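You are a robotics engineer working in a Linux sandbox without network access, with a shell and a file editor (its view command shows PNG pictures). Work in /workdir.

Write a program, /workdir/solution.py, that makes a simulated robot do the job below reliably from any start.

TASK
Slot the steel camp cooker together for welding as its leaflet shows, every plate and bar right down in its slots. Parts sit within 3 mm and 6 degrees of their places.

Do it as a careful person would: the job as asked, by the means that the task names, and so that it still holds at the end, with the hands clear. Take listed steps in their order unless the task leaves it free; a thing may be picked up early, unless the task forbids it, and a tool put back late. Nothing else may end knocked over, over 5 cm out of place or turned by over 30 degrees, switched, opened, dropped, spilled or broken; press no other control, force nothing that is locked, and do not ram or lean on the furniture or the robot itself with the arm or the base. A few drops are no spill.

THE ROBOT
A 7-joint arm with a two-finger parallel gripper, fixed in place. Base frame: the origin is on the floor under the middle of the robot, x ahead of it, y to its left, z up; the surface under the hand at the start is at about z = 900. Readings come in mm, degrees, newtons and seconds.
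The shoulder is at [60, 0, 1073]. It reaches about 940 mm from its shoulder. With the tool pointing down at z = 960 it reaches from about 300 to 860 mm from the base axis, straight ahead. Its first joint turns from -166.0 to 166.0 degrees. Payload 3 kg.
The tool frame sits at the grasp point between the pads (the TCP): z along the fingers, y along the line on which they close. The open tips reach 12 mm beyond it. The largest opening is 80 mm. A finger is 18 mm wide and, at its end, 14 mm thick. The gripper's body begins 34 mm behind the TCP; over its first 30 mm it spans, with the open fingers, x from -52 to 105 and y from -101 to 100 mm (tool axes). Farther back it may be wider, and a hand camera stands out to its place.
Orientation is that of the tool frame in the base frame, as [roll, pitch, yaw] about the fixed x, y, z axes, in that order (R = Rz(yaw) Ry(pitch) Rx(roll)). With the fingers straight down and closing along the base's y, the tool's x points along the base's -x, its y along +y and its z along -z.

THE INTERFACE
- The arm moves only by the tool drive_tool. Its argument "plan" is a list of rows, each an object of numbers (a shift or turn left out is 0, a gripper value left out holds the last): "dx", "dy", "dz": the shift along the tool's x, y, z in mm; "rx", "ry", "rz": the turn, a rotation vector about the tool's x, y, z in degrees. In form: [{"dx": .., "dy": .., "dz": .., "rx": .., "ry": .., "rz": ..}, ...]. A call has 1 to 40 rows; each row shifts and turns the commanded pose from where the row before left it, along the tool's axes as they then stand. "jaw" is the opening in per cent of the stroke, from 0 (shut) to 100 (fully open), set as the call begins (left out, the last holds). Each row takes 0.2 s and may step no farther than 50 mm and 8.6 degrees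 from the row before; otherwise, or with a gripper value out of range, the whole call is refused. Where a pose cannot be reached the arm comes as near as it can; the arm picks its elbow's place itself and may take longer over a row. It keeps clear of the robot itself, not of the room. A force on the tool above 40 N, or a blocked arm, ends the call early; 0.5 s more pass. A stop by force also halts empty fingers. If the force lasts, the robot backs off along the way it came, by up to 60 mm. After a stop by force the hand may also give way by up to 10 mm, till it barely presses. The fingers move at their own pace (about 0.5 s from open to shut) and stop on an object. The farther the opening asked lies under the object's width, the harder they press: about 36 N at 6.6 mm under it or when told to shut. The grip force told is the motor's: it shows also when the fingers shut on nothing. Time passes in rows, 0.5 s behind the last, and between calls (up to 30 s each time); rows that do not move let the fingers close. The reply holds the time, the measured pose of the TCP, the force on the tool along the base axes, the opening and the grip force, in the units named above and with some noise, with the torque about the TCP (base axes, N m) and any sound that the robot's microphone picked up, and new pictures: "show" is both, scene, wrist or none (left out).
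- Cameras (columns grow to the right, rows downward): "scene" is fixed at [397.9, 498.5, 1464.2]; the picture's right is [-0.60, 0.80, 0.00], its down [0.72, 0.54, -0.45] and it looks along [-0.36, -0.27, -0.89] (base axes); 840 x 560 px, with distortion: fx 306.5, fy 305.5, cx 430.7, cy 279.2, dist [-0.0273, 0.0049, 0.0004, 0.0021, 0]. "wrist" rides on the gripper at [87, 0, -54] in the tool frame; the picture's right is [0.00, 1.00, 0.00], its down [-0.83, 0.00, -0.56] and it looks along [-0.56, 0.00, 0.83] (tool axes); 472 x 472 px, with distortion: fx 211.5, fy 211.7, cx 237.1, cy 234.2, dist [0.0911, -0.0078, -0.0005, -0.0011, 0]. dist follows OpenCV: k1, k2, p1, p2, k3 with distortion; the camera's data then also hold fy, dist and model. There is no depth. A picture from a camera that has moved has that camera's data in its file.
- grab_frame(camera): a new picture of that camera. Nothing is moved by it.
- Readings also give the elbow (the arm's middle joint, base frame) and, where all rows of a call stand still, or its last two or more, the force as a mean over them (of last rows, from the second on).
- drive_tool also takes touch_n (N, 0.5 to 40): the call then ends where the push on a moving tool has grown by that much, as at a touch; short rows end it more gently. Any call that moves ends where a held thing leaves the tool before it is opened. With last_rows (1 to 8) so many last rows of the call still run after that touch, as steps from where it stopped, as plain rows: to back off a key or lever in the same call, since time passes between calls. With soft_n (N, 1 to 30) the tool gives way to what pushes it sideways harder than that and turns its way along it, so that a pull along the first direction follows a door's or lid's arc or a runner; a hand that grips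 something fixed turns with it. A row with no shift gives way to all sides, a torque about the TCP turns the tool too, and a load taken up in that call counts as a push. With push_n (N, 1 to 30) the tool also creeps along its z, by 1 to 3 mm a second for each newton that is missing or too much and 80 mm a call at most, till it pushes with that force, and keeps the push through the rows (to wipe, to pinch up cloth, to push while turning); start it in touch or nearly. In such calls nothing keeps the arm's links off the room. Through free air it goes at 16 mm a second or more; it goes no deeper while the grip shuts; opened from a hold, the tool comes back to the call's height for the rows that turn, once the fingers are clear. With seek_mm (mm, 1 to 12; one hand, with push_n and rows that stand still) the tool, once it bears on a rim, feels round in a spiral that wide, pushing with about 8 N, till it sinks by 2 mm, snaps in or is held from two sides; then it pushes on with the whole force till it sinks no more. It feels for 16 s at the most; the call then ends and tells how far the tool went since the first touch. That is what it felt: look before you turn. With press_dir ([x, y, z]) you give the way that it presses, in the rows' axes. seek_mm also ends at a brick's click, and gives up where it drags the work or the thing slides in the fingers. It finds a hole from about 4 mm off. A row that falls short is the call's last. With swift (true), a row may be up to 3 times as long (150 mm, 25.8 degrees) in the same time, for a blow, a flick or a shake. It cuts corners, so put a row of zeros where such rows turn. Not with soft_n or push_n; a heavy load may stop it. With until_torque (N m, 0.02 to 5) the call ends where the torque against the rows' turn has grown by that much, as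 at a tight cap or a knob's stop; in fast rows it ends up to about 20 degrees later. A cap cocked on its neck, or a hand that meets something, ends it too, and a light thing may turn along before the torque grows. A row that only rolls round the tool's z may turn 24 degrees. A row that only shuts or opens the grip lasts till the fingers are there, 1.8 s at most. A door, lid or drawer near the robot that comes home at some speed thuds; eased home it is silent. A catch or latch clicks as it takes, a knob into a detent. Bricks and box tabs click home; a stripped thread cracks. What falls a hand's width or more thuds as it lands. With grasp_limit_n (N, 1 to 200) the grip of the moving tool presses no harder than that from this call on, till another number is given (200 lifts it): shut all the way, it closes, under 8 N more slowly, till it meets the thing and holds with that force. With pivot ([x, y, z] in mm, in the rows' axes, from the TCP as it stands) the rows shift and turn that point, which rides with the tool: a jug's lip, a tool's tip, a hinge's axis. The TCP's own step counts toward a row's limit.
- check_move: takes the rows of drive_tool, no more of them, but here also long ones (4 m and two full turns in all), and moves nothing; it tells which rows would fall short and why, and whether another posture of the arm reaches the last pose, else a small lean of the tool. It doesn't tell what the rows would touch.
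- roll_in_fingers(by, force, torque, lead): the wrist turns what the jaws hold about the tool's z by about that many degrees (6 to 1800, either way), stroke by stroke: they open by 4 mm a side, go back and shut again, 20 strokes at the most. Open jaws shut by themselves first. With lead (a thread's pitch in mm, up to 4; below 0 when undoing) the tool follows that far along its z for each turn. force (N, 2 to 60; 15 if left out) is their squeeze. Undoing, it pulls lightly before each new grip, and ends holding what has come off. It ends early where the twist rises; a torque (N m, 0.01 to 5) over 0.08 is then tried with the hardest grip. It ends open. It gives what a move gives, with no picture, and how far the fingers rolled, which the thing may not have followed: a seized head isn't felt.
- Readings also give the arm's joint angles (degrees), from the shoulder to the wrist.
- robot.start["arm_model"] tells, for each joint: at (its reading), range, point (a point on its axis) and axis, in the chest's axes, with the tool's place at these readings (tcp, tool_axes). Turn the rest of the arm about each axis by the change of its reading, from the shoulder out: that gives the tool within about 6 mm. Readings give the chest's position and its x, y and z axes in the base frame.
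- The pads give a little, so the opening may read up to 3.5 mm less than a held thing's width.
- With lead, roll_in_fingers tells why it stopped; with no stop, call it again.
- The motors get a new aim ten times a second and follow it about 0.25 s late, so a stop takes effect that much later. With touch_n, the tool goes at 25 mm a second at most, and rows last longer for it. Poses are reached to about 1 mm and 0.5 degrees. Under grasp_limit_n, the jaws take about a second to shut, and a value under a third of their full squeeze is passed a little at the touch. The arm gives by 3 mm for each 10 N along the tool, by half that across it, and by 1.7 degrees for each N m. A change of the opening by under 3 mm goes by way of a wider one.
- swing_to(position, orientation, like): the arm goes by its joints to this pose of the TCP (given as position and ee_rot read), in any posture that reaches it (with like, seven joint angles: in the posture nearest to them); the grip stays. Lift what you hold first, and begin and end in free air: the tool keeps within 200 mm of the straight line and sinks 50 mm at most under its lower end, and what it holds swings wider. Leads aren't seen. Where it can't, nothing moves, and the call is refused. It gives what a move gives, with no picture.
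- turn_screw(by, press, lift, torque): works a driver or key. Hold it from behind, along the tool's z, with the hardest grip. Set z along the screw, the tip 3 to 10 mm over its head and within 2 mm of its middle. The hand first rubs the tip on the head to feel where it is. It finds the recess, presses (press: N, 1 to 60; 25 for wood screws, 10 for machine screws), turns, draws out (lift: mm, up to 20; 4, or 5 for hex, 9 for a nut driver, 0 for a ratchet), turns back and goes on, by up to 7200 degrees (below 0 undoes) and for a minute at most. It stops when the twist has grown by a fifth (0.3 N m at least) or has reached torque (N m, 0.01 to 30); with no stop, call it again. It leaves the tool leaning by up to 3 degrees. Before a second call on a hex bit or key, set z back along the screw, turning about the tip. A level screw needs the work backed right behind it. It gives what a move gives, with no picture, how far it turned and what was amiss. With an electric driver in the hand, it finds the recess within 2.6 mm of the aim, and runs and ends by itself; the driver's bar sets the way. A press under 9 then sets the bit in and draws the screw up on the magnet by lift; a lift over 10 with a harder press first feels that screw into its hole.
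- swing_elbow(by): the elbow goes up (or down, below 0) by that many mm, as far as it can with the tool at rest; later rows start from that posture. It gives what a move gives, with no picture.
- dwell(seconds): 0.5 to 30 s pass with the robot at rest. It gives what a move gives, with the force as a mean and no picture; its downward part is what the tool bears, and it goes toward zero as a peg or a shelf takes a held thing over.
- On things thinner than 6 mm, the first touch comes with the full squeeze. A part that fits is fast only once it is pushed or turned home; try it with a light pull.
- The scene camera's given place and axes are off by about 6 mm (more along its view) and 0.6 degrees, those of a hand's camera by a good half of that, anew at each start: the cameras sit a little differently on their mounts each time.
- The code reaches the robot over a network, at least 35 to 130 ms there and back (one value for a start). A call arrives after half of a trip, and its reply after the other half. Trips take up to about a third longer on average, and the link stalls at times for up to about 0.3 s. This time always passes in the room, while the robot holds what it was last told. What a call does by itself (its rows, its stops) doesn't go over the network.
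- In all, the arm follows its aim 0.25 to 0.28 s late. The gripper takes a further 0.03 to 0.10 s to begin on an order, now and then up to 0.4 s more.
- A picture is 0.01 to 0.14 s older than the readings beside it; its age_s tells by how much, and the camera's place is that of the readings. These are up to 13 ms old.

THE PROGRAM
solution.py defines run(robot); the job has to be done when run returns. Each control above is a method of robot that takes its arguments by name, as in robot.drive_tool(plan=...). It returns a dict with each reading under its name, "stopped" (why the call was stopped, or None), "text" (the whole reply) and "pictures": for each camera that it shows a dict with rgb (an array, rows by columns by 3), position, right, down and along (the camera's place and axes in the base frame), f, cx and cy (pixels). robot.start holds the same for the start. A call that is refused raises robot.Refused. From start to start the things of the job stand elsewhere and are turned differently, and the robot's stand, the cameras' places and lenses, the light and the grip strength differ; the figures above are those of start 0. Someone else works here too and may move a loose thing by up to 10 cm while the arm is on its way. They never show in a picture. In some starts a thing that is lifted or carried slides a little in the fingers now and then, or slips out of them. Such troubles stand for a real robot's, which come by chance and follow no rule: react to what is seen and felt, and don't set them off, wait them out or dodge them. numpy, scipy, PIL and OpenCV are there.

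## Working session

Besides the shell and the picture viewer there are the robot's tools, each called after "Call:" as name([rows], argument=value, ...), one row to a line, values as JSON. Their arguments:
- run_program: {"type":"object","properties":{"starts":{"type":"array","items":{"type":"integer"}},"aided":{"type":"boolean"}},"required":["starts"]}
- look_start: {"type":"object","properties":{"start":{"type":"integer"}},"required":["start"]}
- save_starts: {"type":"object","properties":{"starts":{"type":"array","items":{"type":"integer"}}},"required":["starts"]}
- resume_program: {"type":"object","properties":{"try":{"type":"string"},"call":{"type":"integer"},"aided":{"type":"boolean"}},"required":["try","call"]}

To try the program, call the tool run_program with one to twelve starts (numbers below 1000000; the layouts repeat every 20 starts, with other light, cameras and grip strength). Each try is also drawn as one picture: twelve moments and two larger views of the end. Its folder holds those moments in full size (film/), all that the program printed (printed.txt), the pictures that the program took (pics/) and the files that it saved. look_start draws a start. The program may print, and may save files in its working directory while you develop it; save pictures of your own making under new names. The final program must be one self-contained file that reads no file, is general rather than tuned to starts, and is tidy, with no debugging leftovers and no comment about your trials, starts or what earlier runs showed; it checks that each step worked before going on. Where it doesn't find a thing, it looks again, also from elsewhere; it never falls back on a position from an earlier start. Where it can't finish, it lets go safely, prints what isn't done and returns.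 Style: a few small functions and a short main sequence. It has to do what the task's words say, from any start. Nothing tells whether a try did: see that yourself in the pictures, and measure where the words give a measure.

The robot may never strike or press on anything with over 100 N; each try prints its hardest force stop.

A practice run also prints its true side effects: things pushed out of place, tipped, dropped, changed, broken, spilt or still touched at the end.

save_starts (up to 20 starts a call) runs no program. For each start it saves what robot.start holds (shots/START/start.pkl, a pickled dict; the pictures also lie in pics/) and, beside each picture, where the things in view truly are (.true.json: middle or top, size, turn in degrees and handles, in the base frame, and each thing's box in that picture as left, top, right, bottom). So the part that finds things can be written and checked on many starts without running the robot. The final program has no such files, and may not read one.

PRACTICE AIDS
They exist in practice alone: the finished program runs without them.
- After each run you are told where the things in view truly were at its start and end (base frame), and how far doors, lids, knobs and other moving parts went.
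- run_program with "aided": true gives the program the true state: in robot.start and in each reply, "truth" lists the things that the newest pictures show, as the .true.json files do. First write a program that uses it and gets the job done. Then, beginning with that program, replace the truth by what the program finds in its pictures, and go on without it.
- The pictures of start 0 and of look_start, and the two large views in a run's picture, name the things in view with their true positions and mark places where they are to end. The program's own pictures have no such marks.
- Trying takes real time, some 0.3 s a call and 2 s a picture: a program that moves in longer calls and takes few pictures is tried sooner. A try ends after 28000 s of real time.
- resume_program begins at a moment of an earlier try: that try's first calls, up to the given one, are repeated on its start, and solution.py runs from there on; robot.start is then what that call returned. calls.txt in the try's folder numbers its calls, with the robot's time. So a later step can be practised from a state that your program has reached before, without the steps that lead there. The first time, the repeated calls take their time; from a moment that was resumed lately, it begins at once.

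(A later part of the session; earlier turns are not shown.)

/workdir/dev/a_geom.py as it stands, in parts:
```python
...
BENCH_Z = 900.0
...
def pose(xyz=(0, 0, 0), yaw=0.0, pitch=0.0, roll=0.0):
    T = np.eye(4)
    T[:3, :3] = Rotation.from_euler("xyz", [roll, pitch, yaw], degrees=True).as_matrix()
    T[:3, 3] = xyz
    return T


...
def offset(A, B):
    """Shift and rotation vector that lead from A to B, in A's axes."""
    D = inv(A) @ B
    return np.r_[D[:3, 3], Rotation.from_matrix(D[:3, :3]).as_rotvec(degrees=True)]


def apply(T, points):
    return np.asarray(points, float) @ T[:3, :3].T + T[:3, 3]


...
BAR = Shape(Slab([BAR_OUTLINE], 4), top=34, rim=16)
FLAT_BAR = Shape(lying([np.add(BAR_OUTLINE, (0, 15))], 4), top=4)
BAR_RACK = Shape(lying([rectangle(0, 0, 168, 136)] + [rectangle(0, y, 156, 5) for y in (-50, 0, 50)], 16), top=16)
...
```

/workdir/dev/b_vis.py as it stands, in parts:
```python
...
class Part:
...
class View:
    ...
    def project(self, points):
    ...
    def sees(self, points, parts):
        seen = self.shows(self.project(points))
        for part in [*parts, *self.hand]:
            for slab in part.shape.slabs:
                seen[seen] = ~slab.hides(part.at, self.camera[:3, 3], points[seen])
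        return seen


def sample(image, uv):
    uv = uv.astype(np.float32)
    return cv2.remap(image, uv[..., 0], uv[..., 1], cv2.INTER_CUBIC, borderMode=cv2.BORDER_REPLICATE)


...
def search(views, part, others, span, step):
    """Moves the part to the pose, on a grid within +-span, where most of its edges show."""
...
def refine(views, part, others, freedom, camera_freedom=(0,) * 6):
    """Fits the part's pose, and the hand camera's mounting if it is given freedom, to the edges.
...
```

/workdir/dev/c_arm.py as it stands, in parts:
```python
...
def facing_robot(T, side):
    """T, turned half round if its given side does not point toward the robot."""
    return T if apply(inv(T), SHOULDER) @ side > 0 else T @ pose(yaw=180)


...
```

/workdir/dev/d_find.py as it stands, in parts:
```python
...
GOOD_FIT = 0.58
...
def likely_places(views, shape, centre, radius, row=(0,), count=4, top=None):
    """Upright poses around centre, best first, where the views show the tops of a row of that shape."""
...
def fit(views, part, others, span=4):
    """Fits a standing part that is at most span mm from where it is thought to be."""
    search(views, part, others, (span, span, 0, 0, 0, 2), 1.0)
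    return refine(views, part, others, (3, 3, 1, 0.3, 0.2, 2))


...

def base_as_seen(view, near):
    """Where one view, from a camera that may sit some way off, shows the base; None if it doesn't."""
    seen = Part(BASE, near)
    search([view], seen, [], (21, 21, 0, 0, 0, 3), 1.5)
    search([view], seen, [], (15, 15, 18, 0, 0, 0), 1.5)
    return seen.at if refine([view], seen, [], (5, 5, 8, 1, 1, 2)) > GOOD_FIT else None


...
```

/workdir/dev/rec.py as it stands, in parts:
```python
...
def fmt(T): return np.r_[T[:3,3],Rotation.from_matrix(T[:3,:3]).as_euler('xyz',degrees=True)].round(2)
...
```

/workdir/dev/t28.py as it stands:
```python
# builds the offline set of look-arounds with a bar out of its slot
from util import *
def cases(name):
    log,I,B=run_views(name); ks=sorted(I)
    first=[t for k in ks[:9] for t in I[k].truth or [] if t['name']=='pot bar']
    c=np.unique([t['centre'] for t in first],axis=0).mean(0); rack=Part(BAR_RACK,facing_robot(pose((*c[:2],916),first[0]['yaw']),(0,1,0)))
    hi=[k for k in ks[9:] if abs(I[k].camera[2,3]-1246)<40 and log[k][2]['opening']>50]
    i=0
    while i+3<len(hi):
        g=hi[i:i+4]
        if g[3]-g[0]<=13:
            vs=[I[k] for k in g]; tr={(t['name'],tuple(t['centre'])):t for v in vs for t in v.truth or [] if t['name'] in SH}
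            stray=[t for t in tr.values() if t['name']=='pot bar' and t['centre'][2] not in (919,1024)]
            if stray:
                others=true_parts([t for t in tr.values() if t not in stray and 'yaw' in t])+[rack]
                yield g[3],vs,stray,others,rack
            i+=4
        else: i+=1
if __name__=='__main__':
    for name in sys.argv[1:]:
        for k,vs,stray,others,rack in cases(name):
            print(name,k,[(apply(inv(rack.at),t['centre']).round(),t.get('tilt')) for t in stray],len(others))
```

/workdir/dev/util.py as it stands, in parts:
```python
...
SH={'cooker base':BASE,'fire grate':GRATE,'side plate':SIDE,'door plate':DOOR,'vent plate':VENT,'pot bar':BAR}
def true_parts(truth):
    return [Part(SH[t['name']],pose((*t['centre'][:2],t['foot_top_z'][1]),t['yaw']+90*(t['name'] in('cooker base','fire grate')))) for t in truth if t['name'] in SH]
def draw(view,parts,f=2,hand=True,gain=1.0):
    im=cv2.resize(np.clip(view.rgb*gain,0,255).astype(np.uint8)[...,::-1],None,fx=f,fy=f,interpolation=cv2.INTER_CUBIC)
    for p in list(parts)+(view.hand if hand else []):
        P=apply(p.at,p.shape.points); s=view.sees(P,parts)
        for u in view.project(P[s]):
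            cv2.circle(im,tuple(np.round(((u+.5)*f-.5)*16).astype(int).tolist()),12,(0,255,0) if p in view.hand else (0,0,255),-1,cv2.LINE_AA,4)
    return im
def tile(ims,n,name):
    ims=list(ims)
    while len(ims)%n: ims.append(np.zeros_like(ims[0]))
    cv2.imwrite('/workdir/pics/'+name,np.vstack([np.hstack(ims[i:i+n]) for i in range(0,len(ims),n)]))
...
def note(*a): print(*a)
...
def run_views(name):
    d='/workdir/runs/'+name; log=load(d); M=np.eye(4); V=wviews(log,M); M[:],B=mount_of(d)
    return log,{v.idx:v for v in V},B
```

View /workdir/pics/o.png

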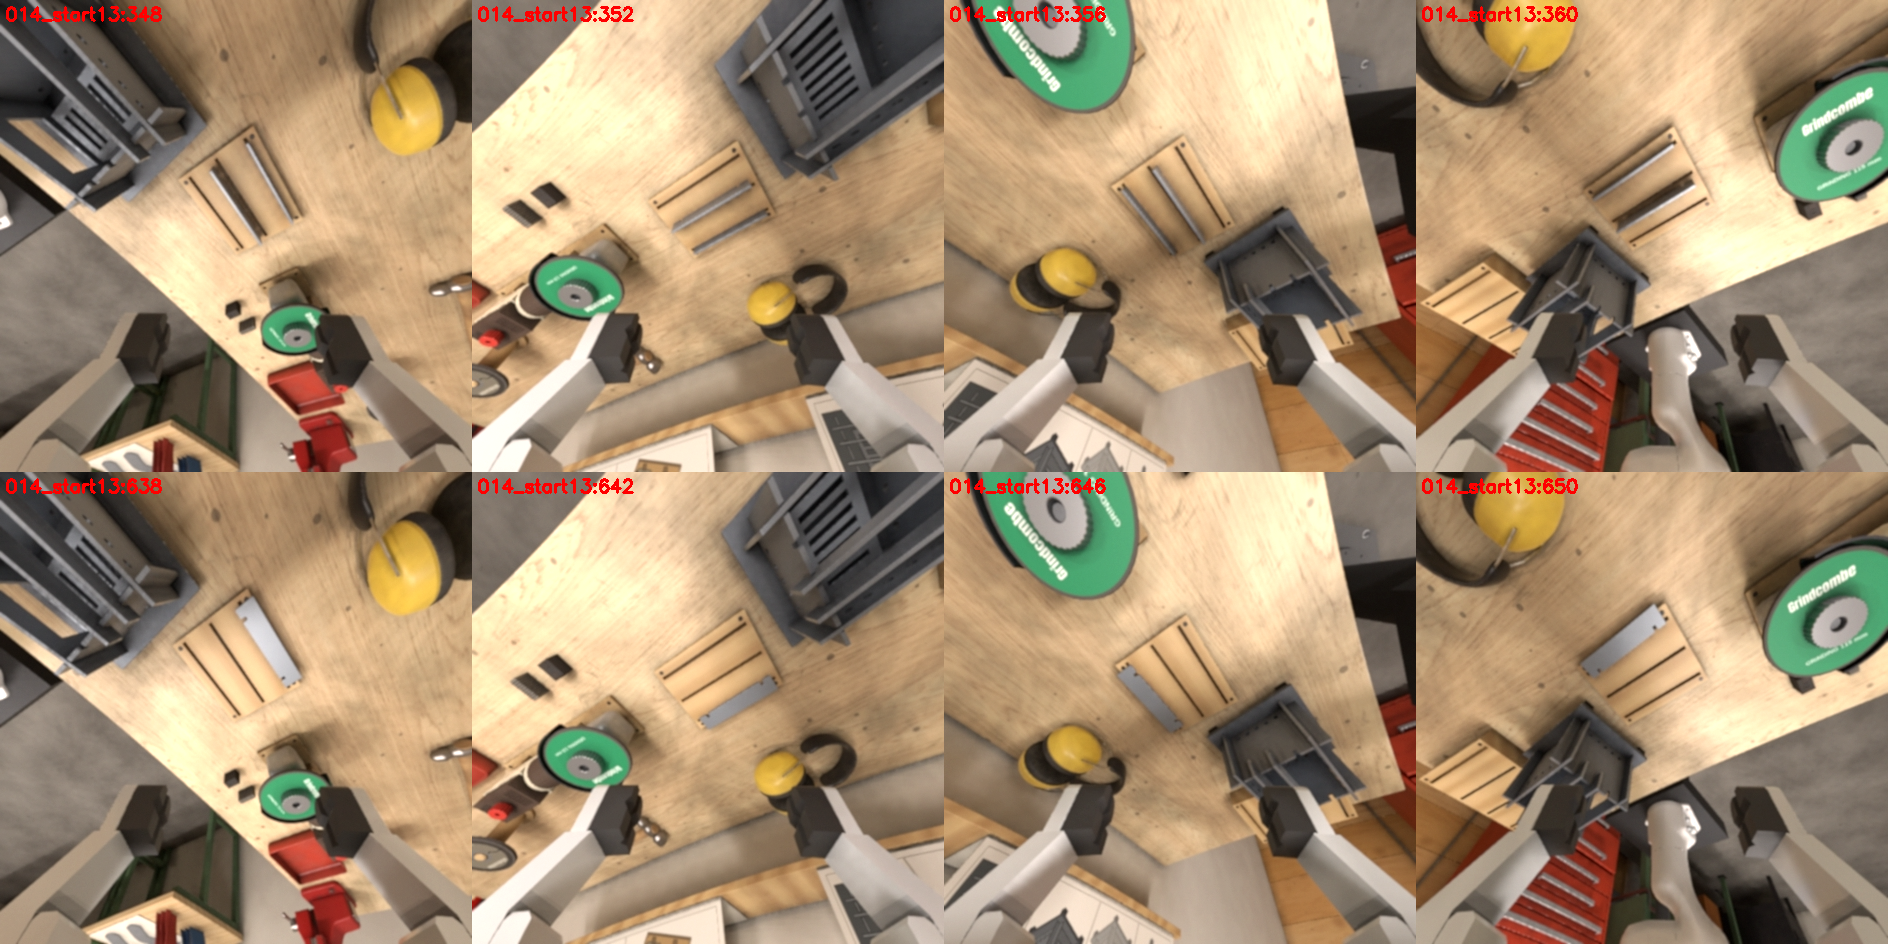

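```bash
cd /workdir/dev; cat > t30.py <<'EOF'
from t28 import *
import pickle
def extra():
    for name,gs in (('011_start16',[(269,273,277,281),(301,305,309,313)]),('010_start1',[(286,290)])):
        log,I,B=run_views(name); ks=sorted(I)
        first=[t for k in ks[:9] for t in I[k].truth or [] if t['name']=='pot bar']
        c=np.unique([t['centre'] for t in first],axis=0).mean(0); rack=Part(BAR_RACK,facing_robot(pose((*c[:2],916),first[0]['yaw']),(0,1,0)))
        for g in gs:
            vs=[I[k] for k in g]; tr={(t['name'],tuple(t['centre'])):t for v in vs for t in v.truth or [] if t['name'] in SH}
            stray=[t for t in tr.values() if t['name']=='pot bar' and t['centre'][2] not in (919,1024)]
            yield name,g[-1],vs,stray,true_parts([t for t in tr.values() if t not in stray and 'yaw' in t])+[rack],rack
def all_cases(names=('014_start13','014_start0','012_start0','013_start0')):
    for name in names:
        for c in cases(name): yield (name,*c)
    yield from extra()

def resting_places(views, shape, centre, rack):
    for floor in {BENCH_Z, shape.top - round(shape.height), BAR_RACK.top}:
        for place in likely_places(views, shape, centre, 240, count=6, top=floor + shape.height):
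            on_rack = (abs(offset(rack.at, place)[:2]) < (BAR_RACK.length / 2, BAR_RACK.width / 2)).all()
            if floor != (BENCH_Z if on_rack else BAR_RACK.top):
                yield place
    if shape is FLAT_BAR:
        for side, slope in itertools.product((0, 180), (34, 45, 60, 75)):
            down = rack.shape.height / np.sin(np.radians(slope)) - shape.width / 2
            yield rack.at @ pose(yaw=side) @ pose((0, rack.shape.width / 2, 0), roll=-slope) @ pose((0, down, 4))

def greyness(views, part, k=0.7):
    points = part.shape.points
    points = apply(part.at, k * points + (1 - k) * points.mean(0))[None]
    colours = np.vstack([sample(view.rgb, view.project(points)) for view in views])
    return np.quantile(colours[..., 2] / (abs(colours[..., 0]) + 1), (0.1,0.25,0.5))
if __name__=='__main__':
  for name,k,vs,stray,others,rack in all_cases():
    if len(sys.argv)>1 and str(k) not in sys.argv[1:]: continue
    t0=time.time(); R=[]
    for shape in BAR,FLAT_BAR:
        for place, yaw in itertools.product(resting_places(vs, shape, stray[-1]['centre'], rack), (0, 180) if shape is FLAT_BAR else (0,)):
            part = Part(shape, place @ pose(yaw=yaw))
            search(vs, part, others, (30, 1.5, 0, 0, 0, 0), 1.5)
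            search(vs, part, others, (2, 3, 1, 0, 0, 2), 1.0)
            a = refine(vs, part, others, (3, 3, 1, 0.3, 0.3, 2))
            e=min([apply(part.at,(0,0,-shape.height/2))-t['centre'] for t in stray],key=norm)
            R.append((round(a,2),'F' if shape is FLAT_BAR else 'S',e.round(),greyness(vs,part).round(2)))
    print(name,k,[t.get('tilt') for t in stray],len(R),round(time.time()-t0,1))
    for r in sorted(R,key=lambda r:-r[0]-r[3][1])[:4]: print('    ',*r)
EOF
python t30.py 360 399 475 500 650 282 105 181 257 185 281 290
```

```text
014_start13 360 [0] 40 9.9
     1.0 F [-139.  185.  -28.] [0.79 0.81 0.89]
     1.0 F [-139.  185.  -28.] [0.79 0.81 0.87]
     0.91 S [ 61.   0. -14.] [0.59 0.64 0.87]
     0.64 S [ 2. -1. -9.] [0.58 0.64 0.72]
014_start13 399 [0, 0] 40 9.4
     0.85 S [ 0. -0. -2.] [0.65 0.68 0.78]
     0.72 S [ 1. -0. -9.] [0.56 0.62 0.73]
     0.66 S [ 2. -1. -9.] [0.55 0.62 0.7 ]
     0.55 F [-57.  -5. -16.] [0.58 0.61 0.66]
014_start13 475 [0] 40 6.9
     0.72 F [-137.  172.  -30.] [0.79 0.81 0.93]
     0.7 F [-135.  172.  -29.] [0.79 0.81 0.92]
     0.53 S [ 2. -0. -9.] [0.57 0.64 0.72]
     0.55 F [-60. -13. -23.] [0.6  0.62 0.66]
014_start13 500 [90] 38 9.8
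     0.78 F [-1.  0. -0.] [0.92 0.96 0.98]
     0.71 F [-1.  0. -1.] [0.93 0.96 0.98]
     0.55 F [-104.   25.  -10.] [0.58 0.6  0.64]
     0.59 F [-94.  -5.  -4.] [0.49 0.54 0.61]
014_start13 650 [90] 39 9.9
     0.96 S [-191.  185.    2.] [0.76 0.79 0.84]
     0.78 F [-1.  0. -2.] [0.91 0.94 0.97]
     0.68 F [-0.  0. -2.] [0.92 0.95 0.97]
     0.72 F [-207.  172.  -17.] [0.8  0.82 0.95]
014_start0 282 [0] 40 9.5
     0.94 S [-0.  0. -2.] [0.71 0.76 0.87]
     0.9 S [ 64.  60. -14.] [0.66 0.72 0.94]
     0.89 S [ 28.  25. -13.] [0.63 0.68 0.89]
     0.74 S [29. 26. -4.] [0.66 0.76 0.89]
012_start0 105 [90] 39 9.9
     0.93 F [ 0.  0. -0.] [1.07 1.11 1.12]
     0.79 F [-0. -0. -1.] [1.07 1.11 1.12]
     0.94 S [32. 37. -0.] [0.65 0.71 0.95]
     0.91 S [68. 72. -1.] [0.65 0.71 0.95]
012_start0 181 [0, 90] 39 7.9
     0.93 F [-0.  0. -1.] [1.1  1.12 1.12]
     0.85 F [-0.  0. -1.] [1.11 1.12 1.13]
     0.98 S [44. 47.  1.] [0.64 0.69 0.92]
     0.89 S [-0.  0.  2.] [0.72 0.75 0.79]
012_start0 257 [90, 90] 43 10.5
     0.88 F [-0.  0.  1.] [1.06 1.1  1.12]
     0.77 F [-0.  0.  1.] [1.07 1.1  1.12]
     0.68 F [ 0. -1. -1.] [1.04 1.08 1.11]
     0.58 F [-0. -1. -1.] [1.05 1.09 1.11]
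013_start0 185 [90] 44 9.9
     0.78 F [ 1. -0. -0.] [1.06 1.1  1.11]
     0.67 F [ 2. -0. -0.] [1.07 1.1  1.11]
     0.97 S [68. 72. 15.] [0.64 0.71 0.96]
     0.95 S [104. 107.  15.] [0.63 0.69 0.84]
011_start16 281 [90] 37 7.8
     0.89 F [ 0.  0. -2.] [1.1  1.13 1.17]
     0.76 F [ 0.  0. -2.] [1.1  1.13 1.17]
     0.87 S [46. 44. -1.] [0.73 0.79 0.99]
     0.63 S [-175.  113.   -4.] [0.91 0.93 0.97]
010_start1 290 [90] 43 5.6
     0.75 F [ 0. -1. -1.] [0.97 0.98 1.01]
     0.63 F [-1. -1.  2.] [0.97 0.98 1.01]
     0.89 F [-50. -29.   9.] [0.58 0.59 0.63]
     0.82 S [-55. -35.  17.] [0.57 0.59 0.63]
```

```bash
cd /workdir/dev; cat > t31.py <<'EOF'
from t30 import *
for name,k,vs,stray,others,rack in all_cases(('014_start13',)):
    if k not in (360,475): continue
    c=stray[-1]['centre']; print(k,c)
    for top in (944,946):
        print([fmt(p)[[0,1,5]] for p in likely_places(vs,BAR,c,240,count=6,top=top)])
    p=true_parts(stray)[-1]; print(refine(vs,p,others,(3,3,1,.3,.3,2)),fmt(p.at))
    for place in likely_places(vs,BAR,c,240,count=6,top=946):
        if norm((place[:3,3]-c)[:2])<30:
            part=Part(BAR,place); print(fmt(place))
            search(vs, part, others, (30, 1.5, 0, 0, 0, 0), 1.5); print(fmt(part.at))
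            search(vs, part, others, (2, 3, 1, 0, 0, 2), 1.0); print(fmt(part.at))
            print(refine(vs, part, others, (3, 3, 1, 0.3, 0.3, 2)),fmt(part.at))
    ims=[]
    for v in vs:
        u=(v.project(np.array(c))*4).astype(int); 
        ims+= [draw(v,[],4,False)[u[1]-230:u[1]+230,u[0]-230:u[0]+230]]
    for v in vs:
        u=(v.project(np.array(c))*4).astype(int); 
        ims+= [draw(v,[p],4,False)[u[1]-230:u[1]+230,u[0]-230:u[0]+230]]
tile(ims,4,'o.png')
EOF
python t31.py
```

```text
360 [601.0, -290.0, 931.0]
[array([ 601., -292.,   90.]), array([ 391., -164.,   90.]), array([ 663., -290.,   90.]), array([ 391., -460.,   90.]), array([ 559., -292.,   90.]), array([ 575., -288.,   90.])]
[array([ 605., -292.,   90.]), array([ 393., -164.,   90.]), array([ 663., -290.,   90.]), array([ 393., -460.,   90.]), array([ 559., -292.,   90.]), array([ 575., -288.,   90.])]
0.8197865353037767 [ 600.84 -290.44  944.74    0.03   -0.03  -90.13]
[ 605. -292.  946.    0.    0.   90.]
[ 605.  -272.5  946.     0.     0.    90. ]
[ 605.  -272.5  947.     0.     0.    90. ]
0.46275007939028256 [ 605.48 -272.82  946.22   -0.09   -0.05   89.88]
[ 575. -288.  946.    0.    0.   90.]
[ 575.  -271.5  946.     0.     0.    90. ]
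[ 576.  -272.5  947.     0.     0.    90. ]
0.20778168062685762 [ 577.49 -273.39  947.78   -0.01    0.04   90.06]
475 [601.0, -290.0, 931.0]
[array([ 601., -290.,   90.]), array([ 389., -166.,   90.]), array([ 665., -296.,   90.]), array([ 391., -460.,   90.]), array([ 559., -300.,   90.]), array([ 571., -282.,   90.])]
[array([ 605., -290.,   90.]), array([ 391., -170.,   90.]), array([ 663., -290.,   90.]), array([ 575., -288.,   90.]), array([ 555., -284.,   90.]), array([ 395., -460.,   90.])]
0.8035788597586349 [ 600.87 -290.04  944.92    0.02   -0.01  -90.15]
[ 605. -290.  946.    0.    0.   90.]
[ 605. -272.  946.    0.    0.   90.]
[ 605. -273.  947.    0.    0.   90.]
0.4285805017465862 [ 605.27 -274.16  945.92   -0.04   -0.04   89.94]
[ 575. -288.  946.    0.    0.   90.]
[ 575. -258.  946.    0.    0.   90.]
[ 573. -256.  947.    0.    0.   90.]
0.18524166279917792 [ 572.42 -254.64  947.14    0.      0.     90.14]
```

View /workdir/pics/o.png

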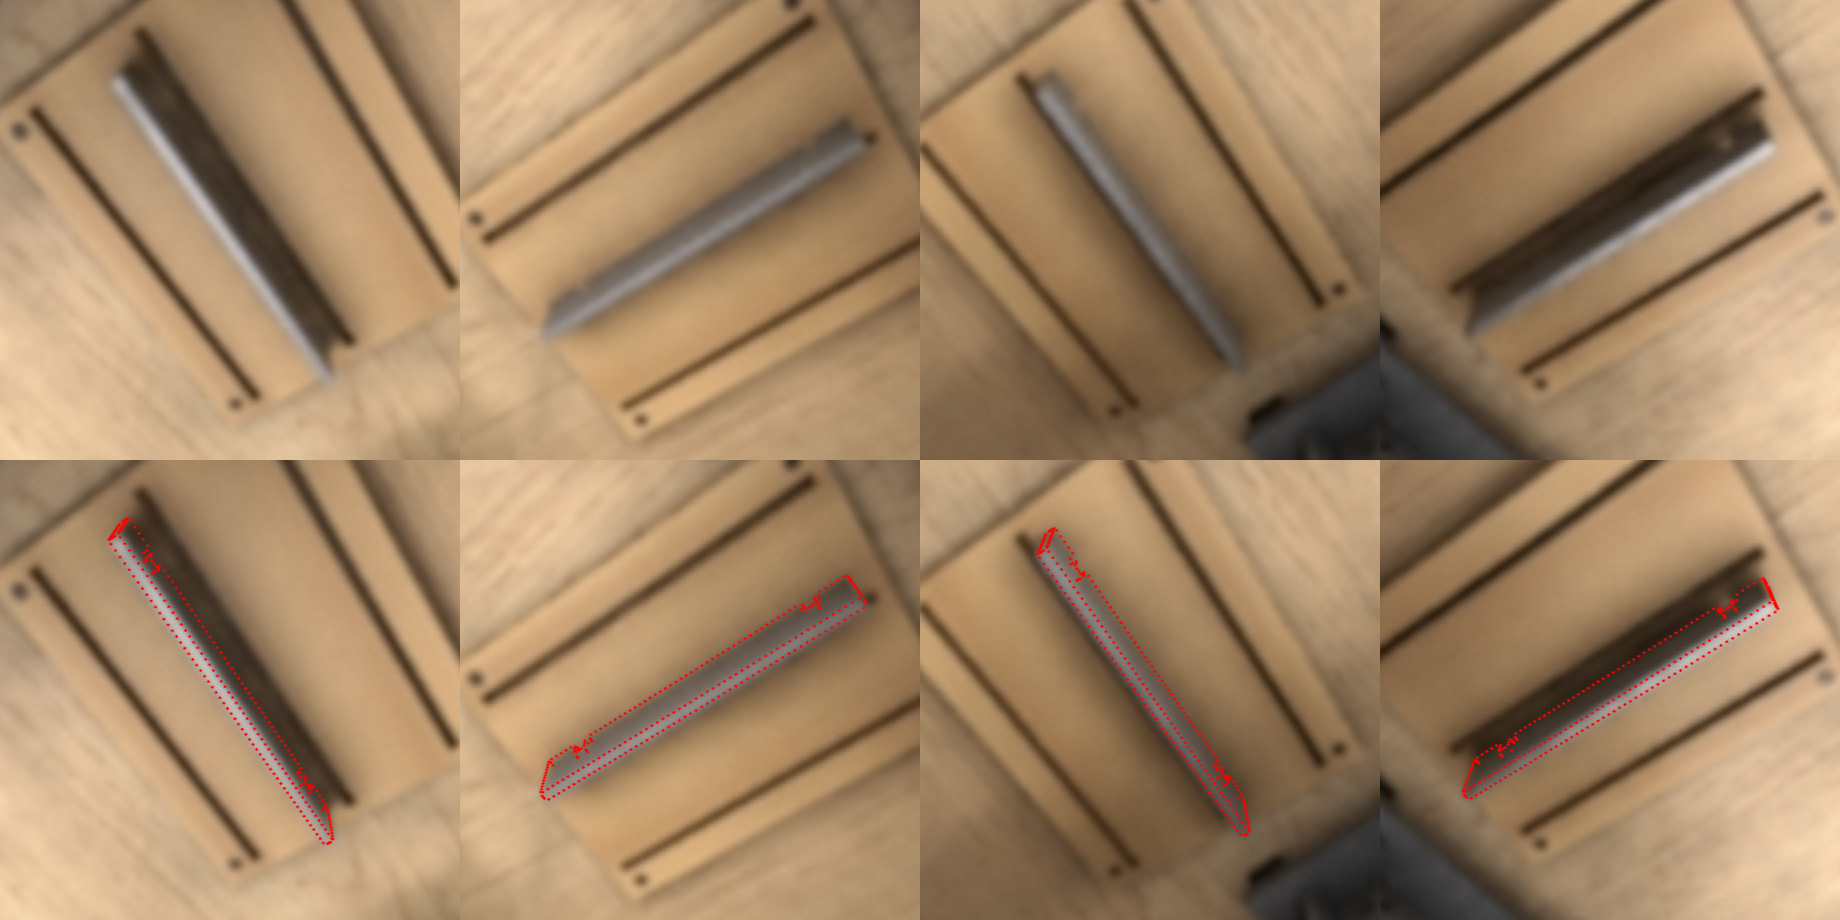

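```bash
cd /workdir/dev; cat > t32.py <<'EOF'
from t30 import *
def tint(views, part, others, aside):
    half = part.shape.length / 2 - 4
    points = apply(part.at, [(x, y, 0) for x in np.linspace(-half, half, 20) for y in (-aside, aside)])
    tints = []
    for view in views:
        red, _, blue = sample(view.rgb, view.project(points)[None])[0].T
        tints.append(view.sees(points, others) * blue / (abs(red) + 1))
    return np.median(tints)
def one(c):
    name,k,vs,stray,others,rack=c
    t0=time.time(); R=[]
    for shape in BAR,FLAT_BAR:
        for place, yaw in itertools.product(resting_places(vs, shape, stray[-1]['centre'], rack), (0, 180) if shape is FLAT_BAR else (0,)):
            part = Part(shape, place @ pose(yaw=yaw))
            search(vs, part, others, (24, 6, 0, 0, 0, 0), 1.5)
            search(vs, part, others, (2, 2, 2, 0, 0, 2), 1.0)
            a = refine(vs, part, others, (3, 3, 1, 0.3, 0.3, 2))
            e=min([apply(part.at,(0,0,-shape.height/2))-t['centre'] for t in stray],key=norm)
            if any(norm((part.at - o.at)[:2, 3]) < 9 for o in others if o.shape is shape): continue
            R.append((round(a,2),'F' if shape is FLAT_BAR else 'S',e.round(),round(tint(vs,part,others,max(0,shape.width/2-4)),2),round(tint(vs,part,[],shape.width/2+25),2)))
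    out=f"{name} {k} {[t.get('tilt') for t in stray]} {len(R)} {time.time()-t0:.0f}s rack {tint(vs,rack,[],25):.2f}"
    for r in sorted(R,key=lambda r:-r[0]-r[3])[:4]: out+='\n      '+' '.join(map(str,r))
    return out
if __name__=='__main__':
    C=[c for c in all_cases() if c[1] not in (284,525,550,575,600,625,318,423,531,313)]
    for c in C[int(sys.argv[1])::2]: print(one(c),flush=True)
EOF
export OMP_NUM_THREADS=1; python t32.py 0 > /tmp/a.txt & python t32.py 1 > /tmp/b.txt; wait; cat /tmp/a.txt /tmp/b.txt
```

```text
014_start13 248 [0] 39 11s rack 0.59
      0.87 S [ 0.  0. -2.] 0.93 0.63
      0.68 S [-2.  2. -9.] 0.84 0.59
      0.67 S [-2. -1. -9.] 0.84 0.6
      0.62 F [  0.   0. -16.] 0.64 0.7
014_start13 399 [0, 0] 40 10s rack 0.63
      0.84 S [ 0. -0. -2.] 0.93 0.58
      0.72 S [ 1. -0. -9.] 0.87 0.59
      0.71 S [ 1. -0. -9.] 0.88 0.59
      0.67 S [ 2. -0. -8.] 0.87 0.58
014_start13 475 [0] 40 11s rack 0.59
      0.57 S [ 2. -0. -8.] 0.88 0.58
      0.54 F [-60. -15. -23.] 0.66 0.65
      0.55 F [-57.  -3. -17.] 0.64 0.65
      0.52 F [-60. -16. -23.] 0.66 0.65
014_start13 650 [90] 39 10s rack 0.58
      0.76 F [-0.  0. -2.] 0.96 0.6
      0.67 F [-0.  0. -2.] 0.96 0.6
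      0.55 F [-129.  -12.  -10.] 0.66 0.65
      0.52 F [-129.  -16.  -10.] 0.66 0.65
014_start0 387 [0] 36 10s rack 0.67
      0.94 S [-1.  0. -2.] 1.03 0.64
      0.65 S [-2. -1. -9.] 0.92 0.65
      0.66 F [-197. -137.  -32.] 0.78 0.79
      0.62 F [-35. -54. -22.] 0.76 0.74
012_start0 105 [90] 31 7s rack 0.65
      0.93 F [ 0.  0. -0.] 1.12 0.69
      0.79 F [-0. -0. -1.] 1.11 0.69
      0.69 S [-35. 129.  -5.] 0.79 0.92
      0.7 F [-15. -14. -13.] 0.72 0.77
012_start0 257 [90, 90] 40 10s rack 0.64
      0.88 F [-0.  0.  1.] 1.11 0.7
      0.77 F [-0.  0.  1.] 1.11 0.7
      0.68 F [ 0. -1. -1.] 1.1 0.79
      0.62 F [ 0. -1.  1.] 1.1 0.79
013_start0 185 [90] 40 9s rack 0.64
      0.78 F [ 1. -0. -0.] 1.11 0.71
      0.67 F [ 2. -0. -0.] 1.11 0.71
      0.67 S [ -2. 164.  10.] 0.8 0.9
      0.45 F [-207.  -48.   -6.] 0.93 0.77
010_start1 290 [90] 43 5s rack 0.29
      0.75 F [ 0. -1. -1.] 1.01 0.63
      0.63 F [-1. -1.  2.] 1.01 0.63
      0.89 F [-49. -28.   5.] 0.27 0.3
      0.8 F [-52. -15.   6.] 0.3 0.59
014_start13 360 [0] 38 8s rack 0.60
      0.64 S [ 2. -1. -9.] 0.89 0.59
      0.62 S [-42.  -1.   3.] 0.62 0.65
      0.57 F [-59. -13. -23.] 0.66 0.65
      0.57 F [-57.  -5. -17.] 0.62 0.66
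014_start13 426 [0, 0] 41 11s rack 0.60
      0.89 S [ 0. -0. -1.] 0.9 0.58
      0.82 S [-0. -0. -1.] 0.92 0.58
      0.62 S [ 2. -0. -8.] 0.88 0.59
      0.51 S [ 3. -1. -8.] 0.87 0.58
014_start13 500 [90] 38 10s rack 0.63
      0.78 F [-1.  0. -0.] 0.97 0.57
      0.71 F [-1.  0. -1.] 0.96 0.57
      0.55 F [-103.  -14.  -10.] 0.67 0.66
      0.65 F [ 47.  13. -12.] 0.57 0.61
014_start0 282 [0] 35 8s rack 0.67
      0.9 S [-0.  0. -2.] 1.04 0.7
      0.71 S [-3.  0. -9.] 0.92 0.68
      0.7 S [-2. -1. -9.] 0.92 0.68
      0.47 F [-127. -214.  -34.] 0.93 0.79
014_start0 495 [0] 39 9s rack 0.68
      0.91 S [-0. -0. -2.] 1.03 0.66
      0.71 S [ 1.  1. -8.] 0.94 0.67
      0.82 F [-25. -48. -16.] 0.64 0.66
      0.6 F [-72. -96. -25.] 0.77 0.75
012_start0 181 [0, 90] 36 9s rack 0.67
      0.93 F [-0.  0. -1.] 1.12 0.71
      0.85 F [-0.  0. -1.] 1.12 0.71
      0.92 S [-1.  0.  1.] 1.02 0.76
      0.88 S [-1. -0. -0.] 1.03 0.76
013_start0 106 [90] 34 10s rack 0.70
      0.95 F [ 0.  0. -1.] 1.11 0.76
      0.84 F [ 0.  0. -1.] 1.12 0.76
      0.7 S [-46. 113.  -6.] 0.79 0.92
      0.46 F [-204. -138.  -22.] 0.92 0.78
011_start16 281 [90] 33 8s rack 0.77
      0.88 F [ 0.  0. -2.] 1.16 0.73
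      0.76 F [ 0.  0. -2.] 1.16 0.73
      0.69 F [-54. -28. -10.] 0.8 0.79
      0.66 F [-54. -28.  -9.] 0.8 0.79
```

```bash
cd /workdir/dev; python - <<'EOF'
s=open('d_find.py').read()
a=s.index('def resting_places'); b=s.index('def base_as_seen')
s=s[:a]+'''def resting_places(views, shape, centre, rack):
    """Poses in which a part may have come to rest: as laid out, on the bench, on the bars' rack or against it."""
    for floor in {round(shape.top - shape.height), BENCH_Z, BAR_RACK.top}:
        for place in likely_places(views, shape, centre, 260, count=6, top=floor + shape.height):
            if floor != (BENCH_Z if is_over(place, rack) else BAR_RACK.top):
                yield place
    if shape is FLAT_BAR:
        for side, slope in itertools.product((0, 180), (34, 45, 60, 75)):
            down = BAR_RACK.height / np.sin(np.radians(slope)) - shape.width / 2
            yield rack.at @ pose(yaw=side) @ pose((0, BAR_RACK.width / 2, 0), roll=-slope) @ pose((0, down, 4))


def is_over(T, part, margin=0):
    x, y = abs(offset(part.at, T)[:2]) - margin
    return x < part.shape.length / 2 and y < part.shape.width / 2


def tints(views, part, aside, others):
    """Blue over red along two lines, that far from the middle of the part's top; 0 where they are hidden."""
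    half = part.shape.length / 2 - 4
    points = apply(part.at, [(x, y, 0) for x in np.linspace(-half, half, 20) for y in (-aside, aside)])
    colours = np.vstack([sample(view.rgb, view.project(points)[None]) for view in views])
    return colours[..., 2] / (abs(colours[..., 0]) + 1) * [view.sees(points, others) for view in views]


def is_steel(views, part, others):
    """Whether the part's top is greyer than the wood beside it."""
    half = part.shape.width / 2
    top, beside = tints(views, part, max(0, half - 4), others), tints(views, part, half + 25, [])
    return beside.any() and np.median(top) > 1.2 * np.quantile(beside[beside > 0], 0.4)


def find_stray(views, shapes, centre, others, rack):
    """A part of one of these shapes that was moved or has fallen near centre; None if there is none."""
    found = [(GOOD_FIT - 0.04, None)]
    for shape in shapes:
        for place, aside, yaw in itertools.product(resting_places(views, shape, centre, rack), (-4, 0, 4), (0, 180)):
            part = Part(shape, place @ pose((0, aside, 0), yaw))
            if is_steel(views, part, others):
                search(views, part, others, (24, 1.5, 0, 0, 0, 0), 1.5)
                agreement = fit(views, part, others, span=1)
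                known = any(is_over(part.at, other, 4) for other in others if other.shape is shape)
                if not known and is_steel(views, part, others):
                    found.append((agreement, part))
    note('  stray', [(round(a, 2), p.shape is FLAT_BAR, fmt(p.at).round().tolist()) for a, p in sorted(found[1:], key=lambda c: -c[0])[:7:2]])  #DBG
    return max(found, key=lambda candidate: candidate[0])[1]


'''+s[b:]
open('d_find.py','w').write(s)
s=open('t30.py').read()
s=s[:s.index('def resting_places')]
open('t30.py','w').write(s)
EOF
cat > t32.py <<'EOF'
from t30 import *
import util
util.note=lambda *a: None
C=list(all_cases(sys.argv[2:])) if sys.argv[2:] else list(all_cases())
for name,k,vs,stray,others,rack in C[int(sys.argv[1])::2]:
    t0=time.time(); p=find_stray(vs,(BAR,FLAT_BAR),stray[-1]['centre'],others,rack)
    if p is None: print(name,k,'NONE',[(apply(inv(rack.at),t['centre']).round(),t.get('tilt')) for t in stray]); continue
    t=min(stray,key=lambda t:norm(apply(p.at,(0,0,-p.shape.height/2))-t['centre']))
    print(name,k,t.get('tilt'),'F' if p.shape is FLAT_BAR else 'S',(apply(p.at,(0,0,-p.shape.height/2))-t['centre']).round(1),fmt(p.at)[3:].round(),round(refine(vs,p,others,(3,3,1,.3,.3,2)),2),f'{time.time()-t0:.0f}s',flush=True)
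EOF
export OMP_NUM_THREADS=1; python t32.py 0 > /tmp/a.txt & python t32.py 1 > /tmp/b.txt; wait; cat /tmp/a.txt /tmp/b.txt
```

```text
014_start13 248 0 S [ 0.3  0.2 -1.5] [-0. -0. 90.] 0.88 8s
014_start13 360 0 S [-0.1 -0.4 -1.3] [  0.  -0. -90.] 0.85 6s
014_start13 426 0 S [ 0.2 -0.3 -0.9] [  0.   0. -90.] 0.87 7s
014_start13 500 90 F [-0.9  0.2 -1. ] [ 0. -0. 92.] 0.7 5s
014_start13 550 90 F [0.8 0.3 0.6] [-0. -0. 91.] 0.55 7s
014_start13 600 90 F [0.6 0.5 0.7] [-0. -0. 90.] 0.65 6s
014_start13 650 90 F [-0.5  0.4 -1.6] [ 0. -0. 92.] 0.76 7s
014_start0 318 0 S [-0.4 -0.1 -1.5] [  0.   0. -45.] 0.93 8s
014_start0 423 0 S [-0.1 -0.5 -1.3] [ -0.  -0. 135.] 0.93 8s
014_start0 531 0 S [-0.6  0.  -1.9] [  0.   0. -45.] 0.91 7s
012_start0 181 90 F [-0.2  0.2 -0.5] [  0.   0. -37.] 0.93 9s
013_start0 106 90 F [ 0.2  0.2 -1. ] [  0.   0. -44.] 0.93 6s
011_start16 281 90 F [ 0.4  0.1 -1.6] [  0.   0. -46.] 0.88 7s
010_start1 290 90 F [-0.8 -0.5  0.5] [ -0.  -0. -52.] 0.7 5s
014_start13 284 0 S [-0.4  0.1 -1.3] [-0. -0. 91.] 0.87 9s
014_start13 399 0 S [-0.2 -0.6 -1. ] [-0.  0. 90.] 0.91 7s
014_start13 475 0 S [-0.1 -0.  -1.1] [  0.  -0. -90.] 0.81 5s
014_start13 525 90 F [-0.6  0.4 -0.9] [ 0. -0. 92.] 0.67 6s
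014_start13 575 90 F [0.8 0.2 0.9] [-0. -0. 90.] 0.62 7s
014_start13 625 90 F [0.7 0.4 0.9] [-0. -0. 90.] 0.59 6s
014_start0 282 0 S [-0.1  0.1 -1.4] [ -0.   0. 135.] 0.9 7s
014_start0 387 0 S [-0.7  0.2 -1.3] [ -0.  -0. 135.] 0.95 6s
014_start0 495 0 S [-0.3 -0.3 -2.1] [ -0.   0. 135.] 0.91 7s
012_start0 105 90 F [ 0.1  0.1 -0.2] [  0.   0. -46.] 0.93 8s
012_start0 257 90 F [-0.1  0.   0.5] [  0.  -0. -45.] 0.88 12s
013_start0 185 90 F [ 0.9 -0.4 -0. ] [  0.  -0. -40.] 0.79 11s
011_start16 313 90 F [ 0.4  0.3 -1.9] [  0.   0. -46.] 0.91 8s
```

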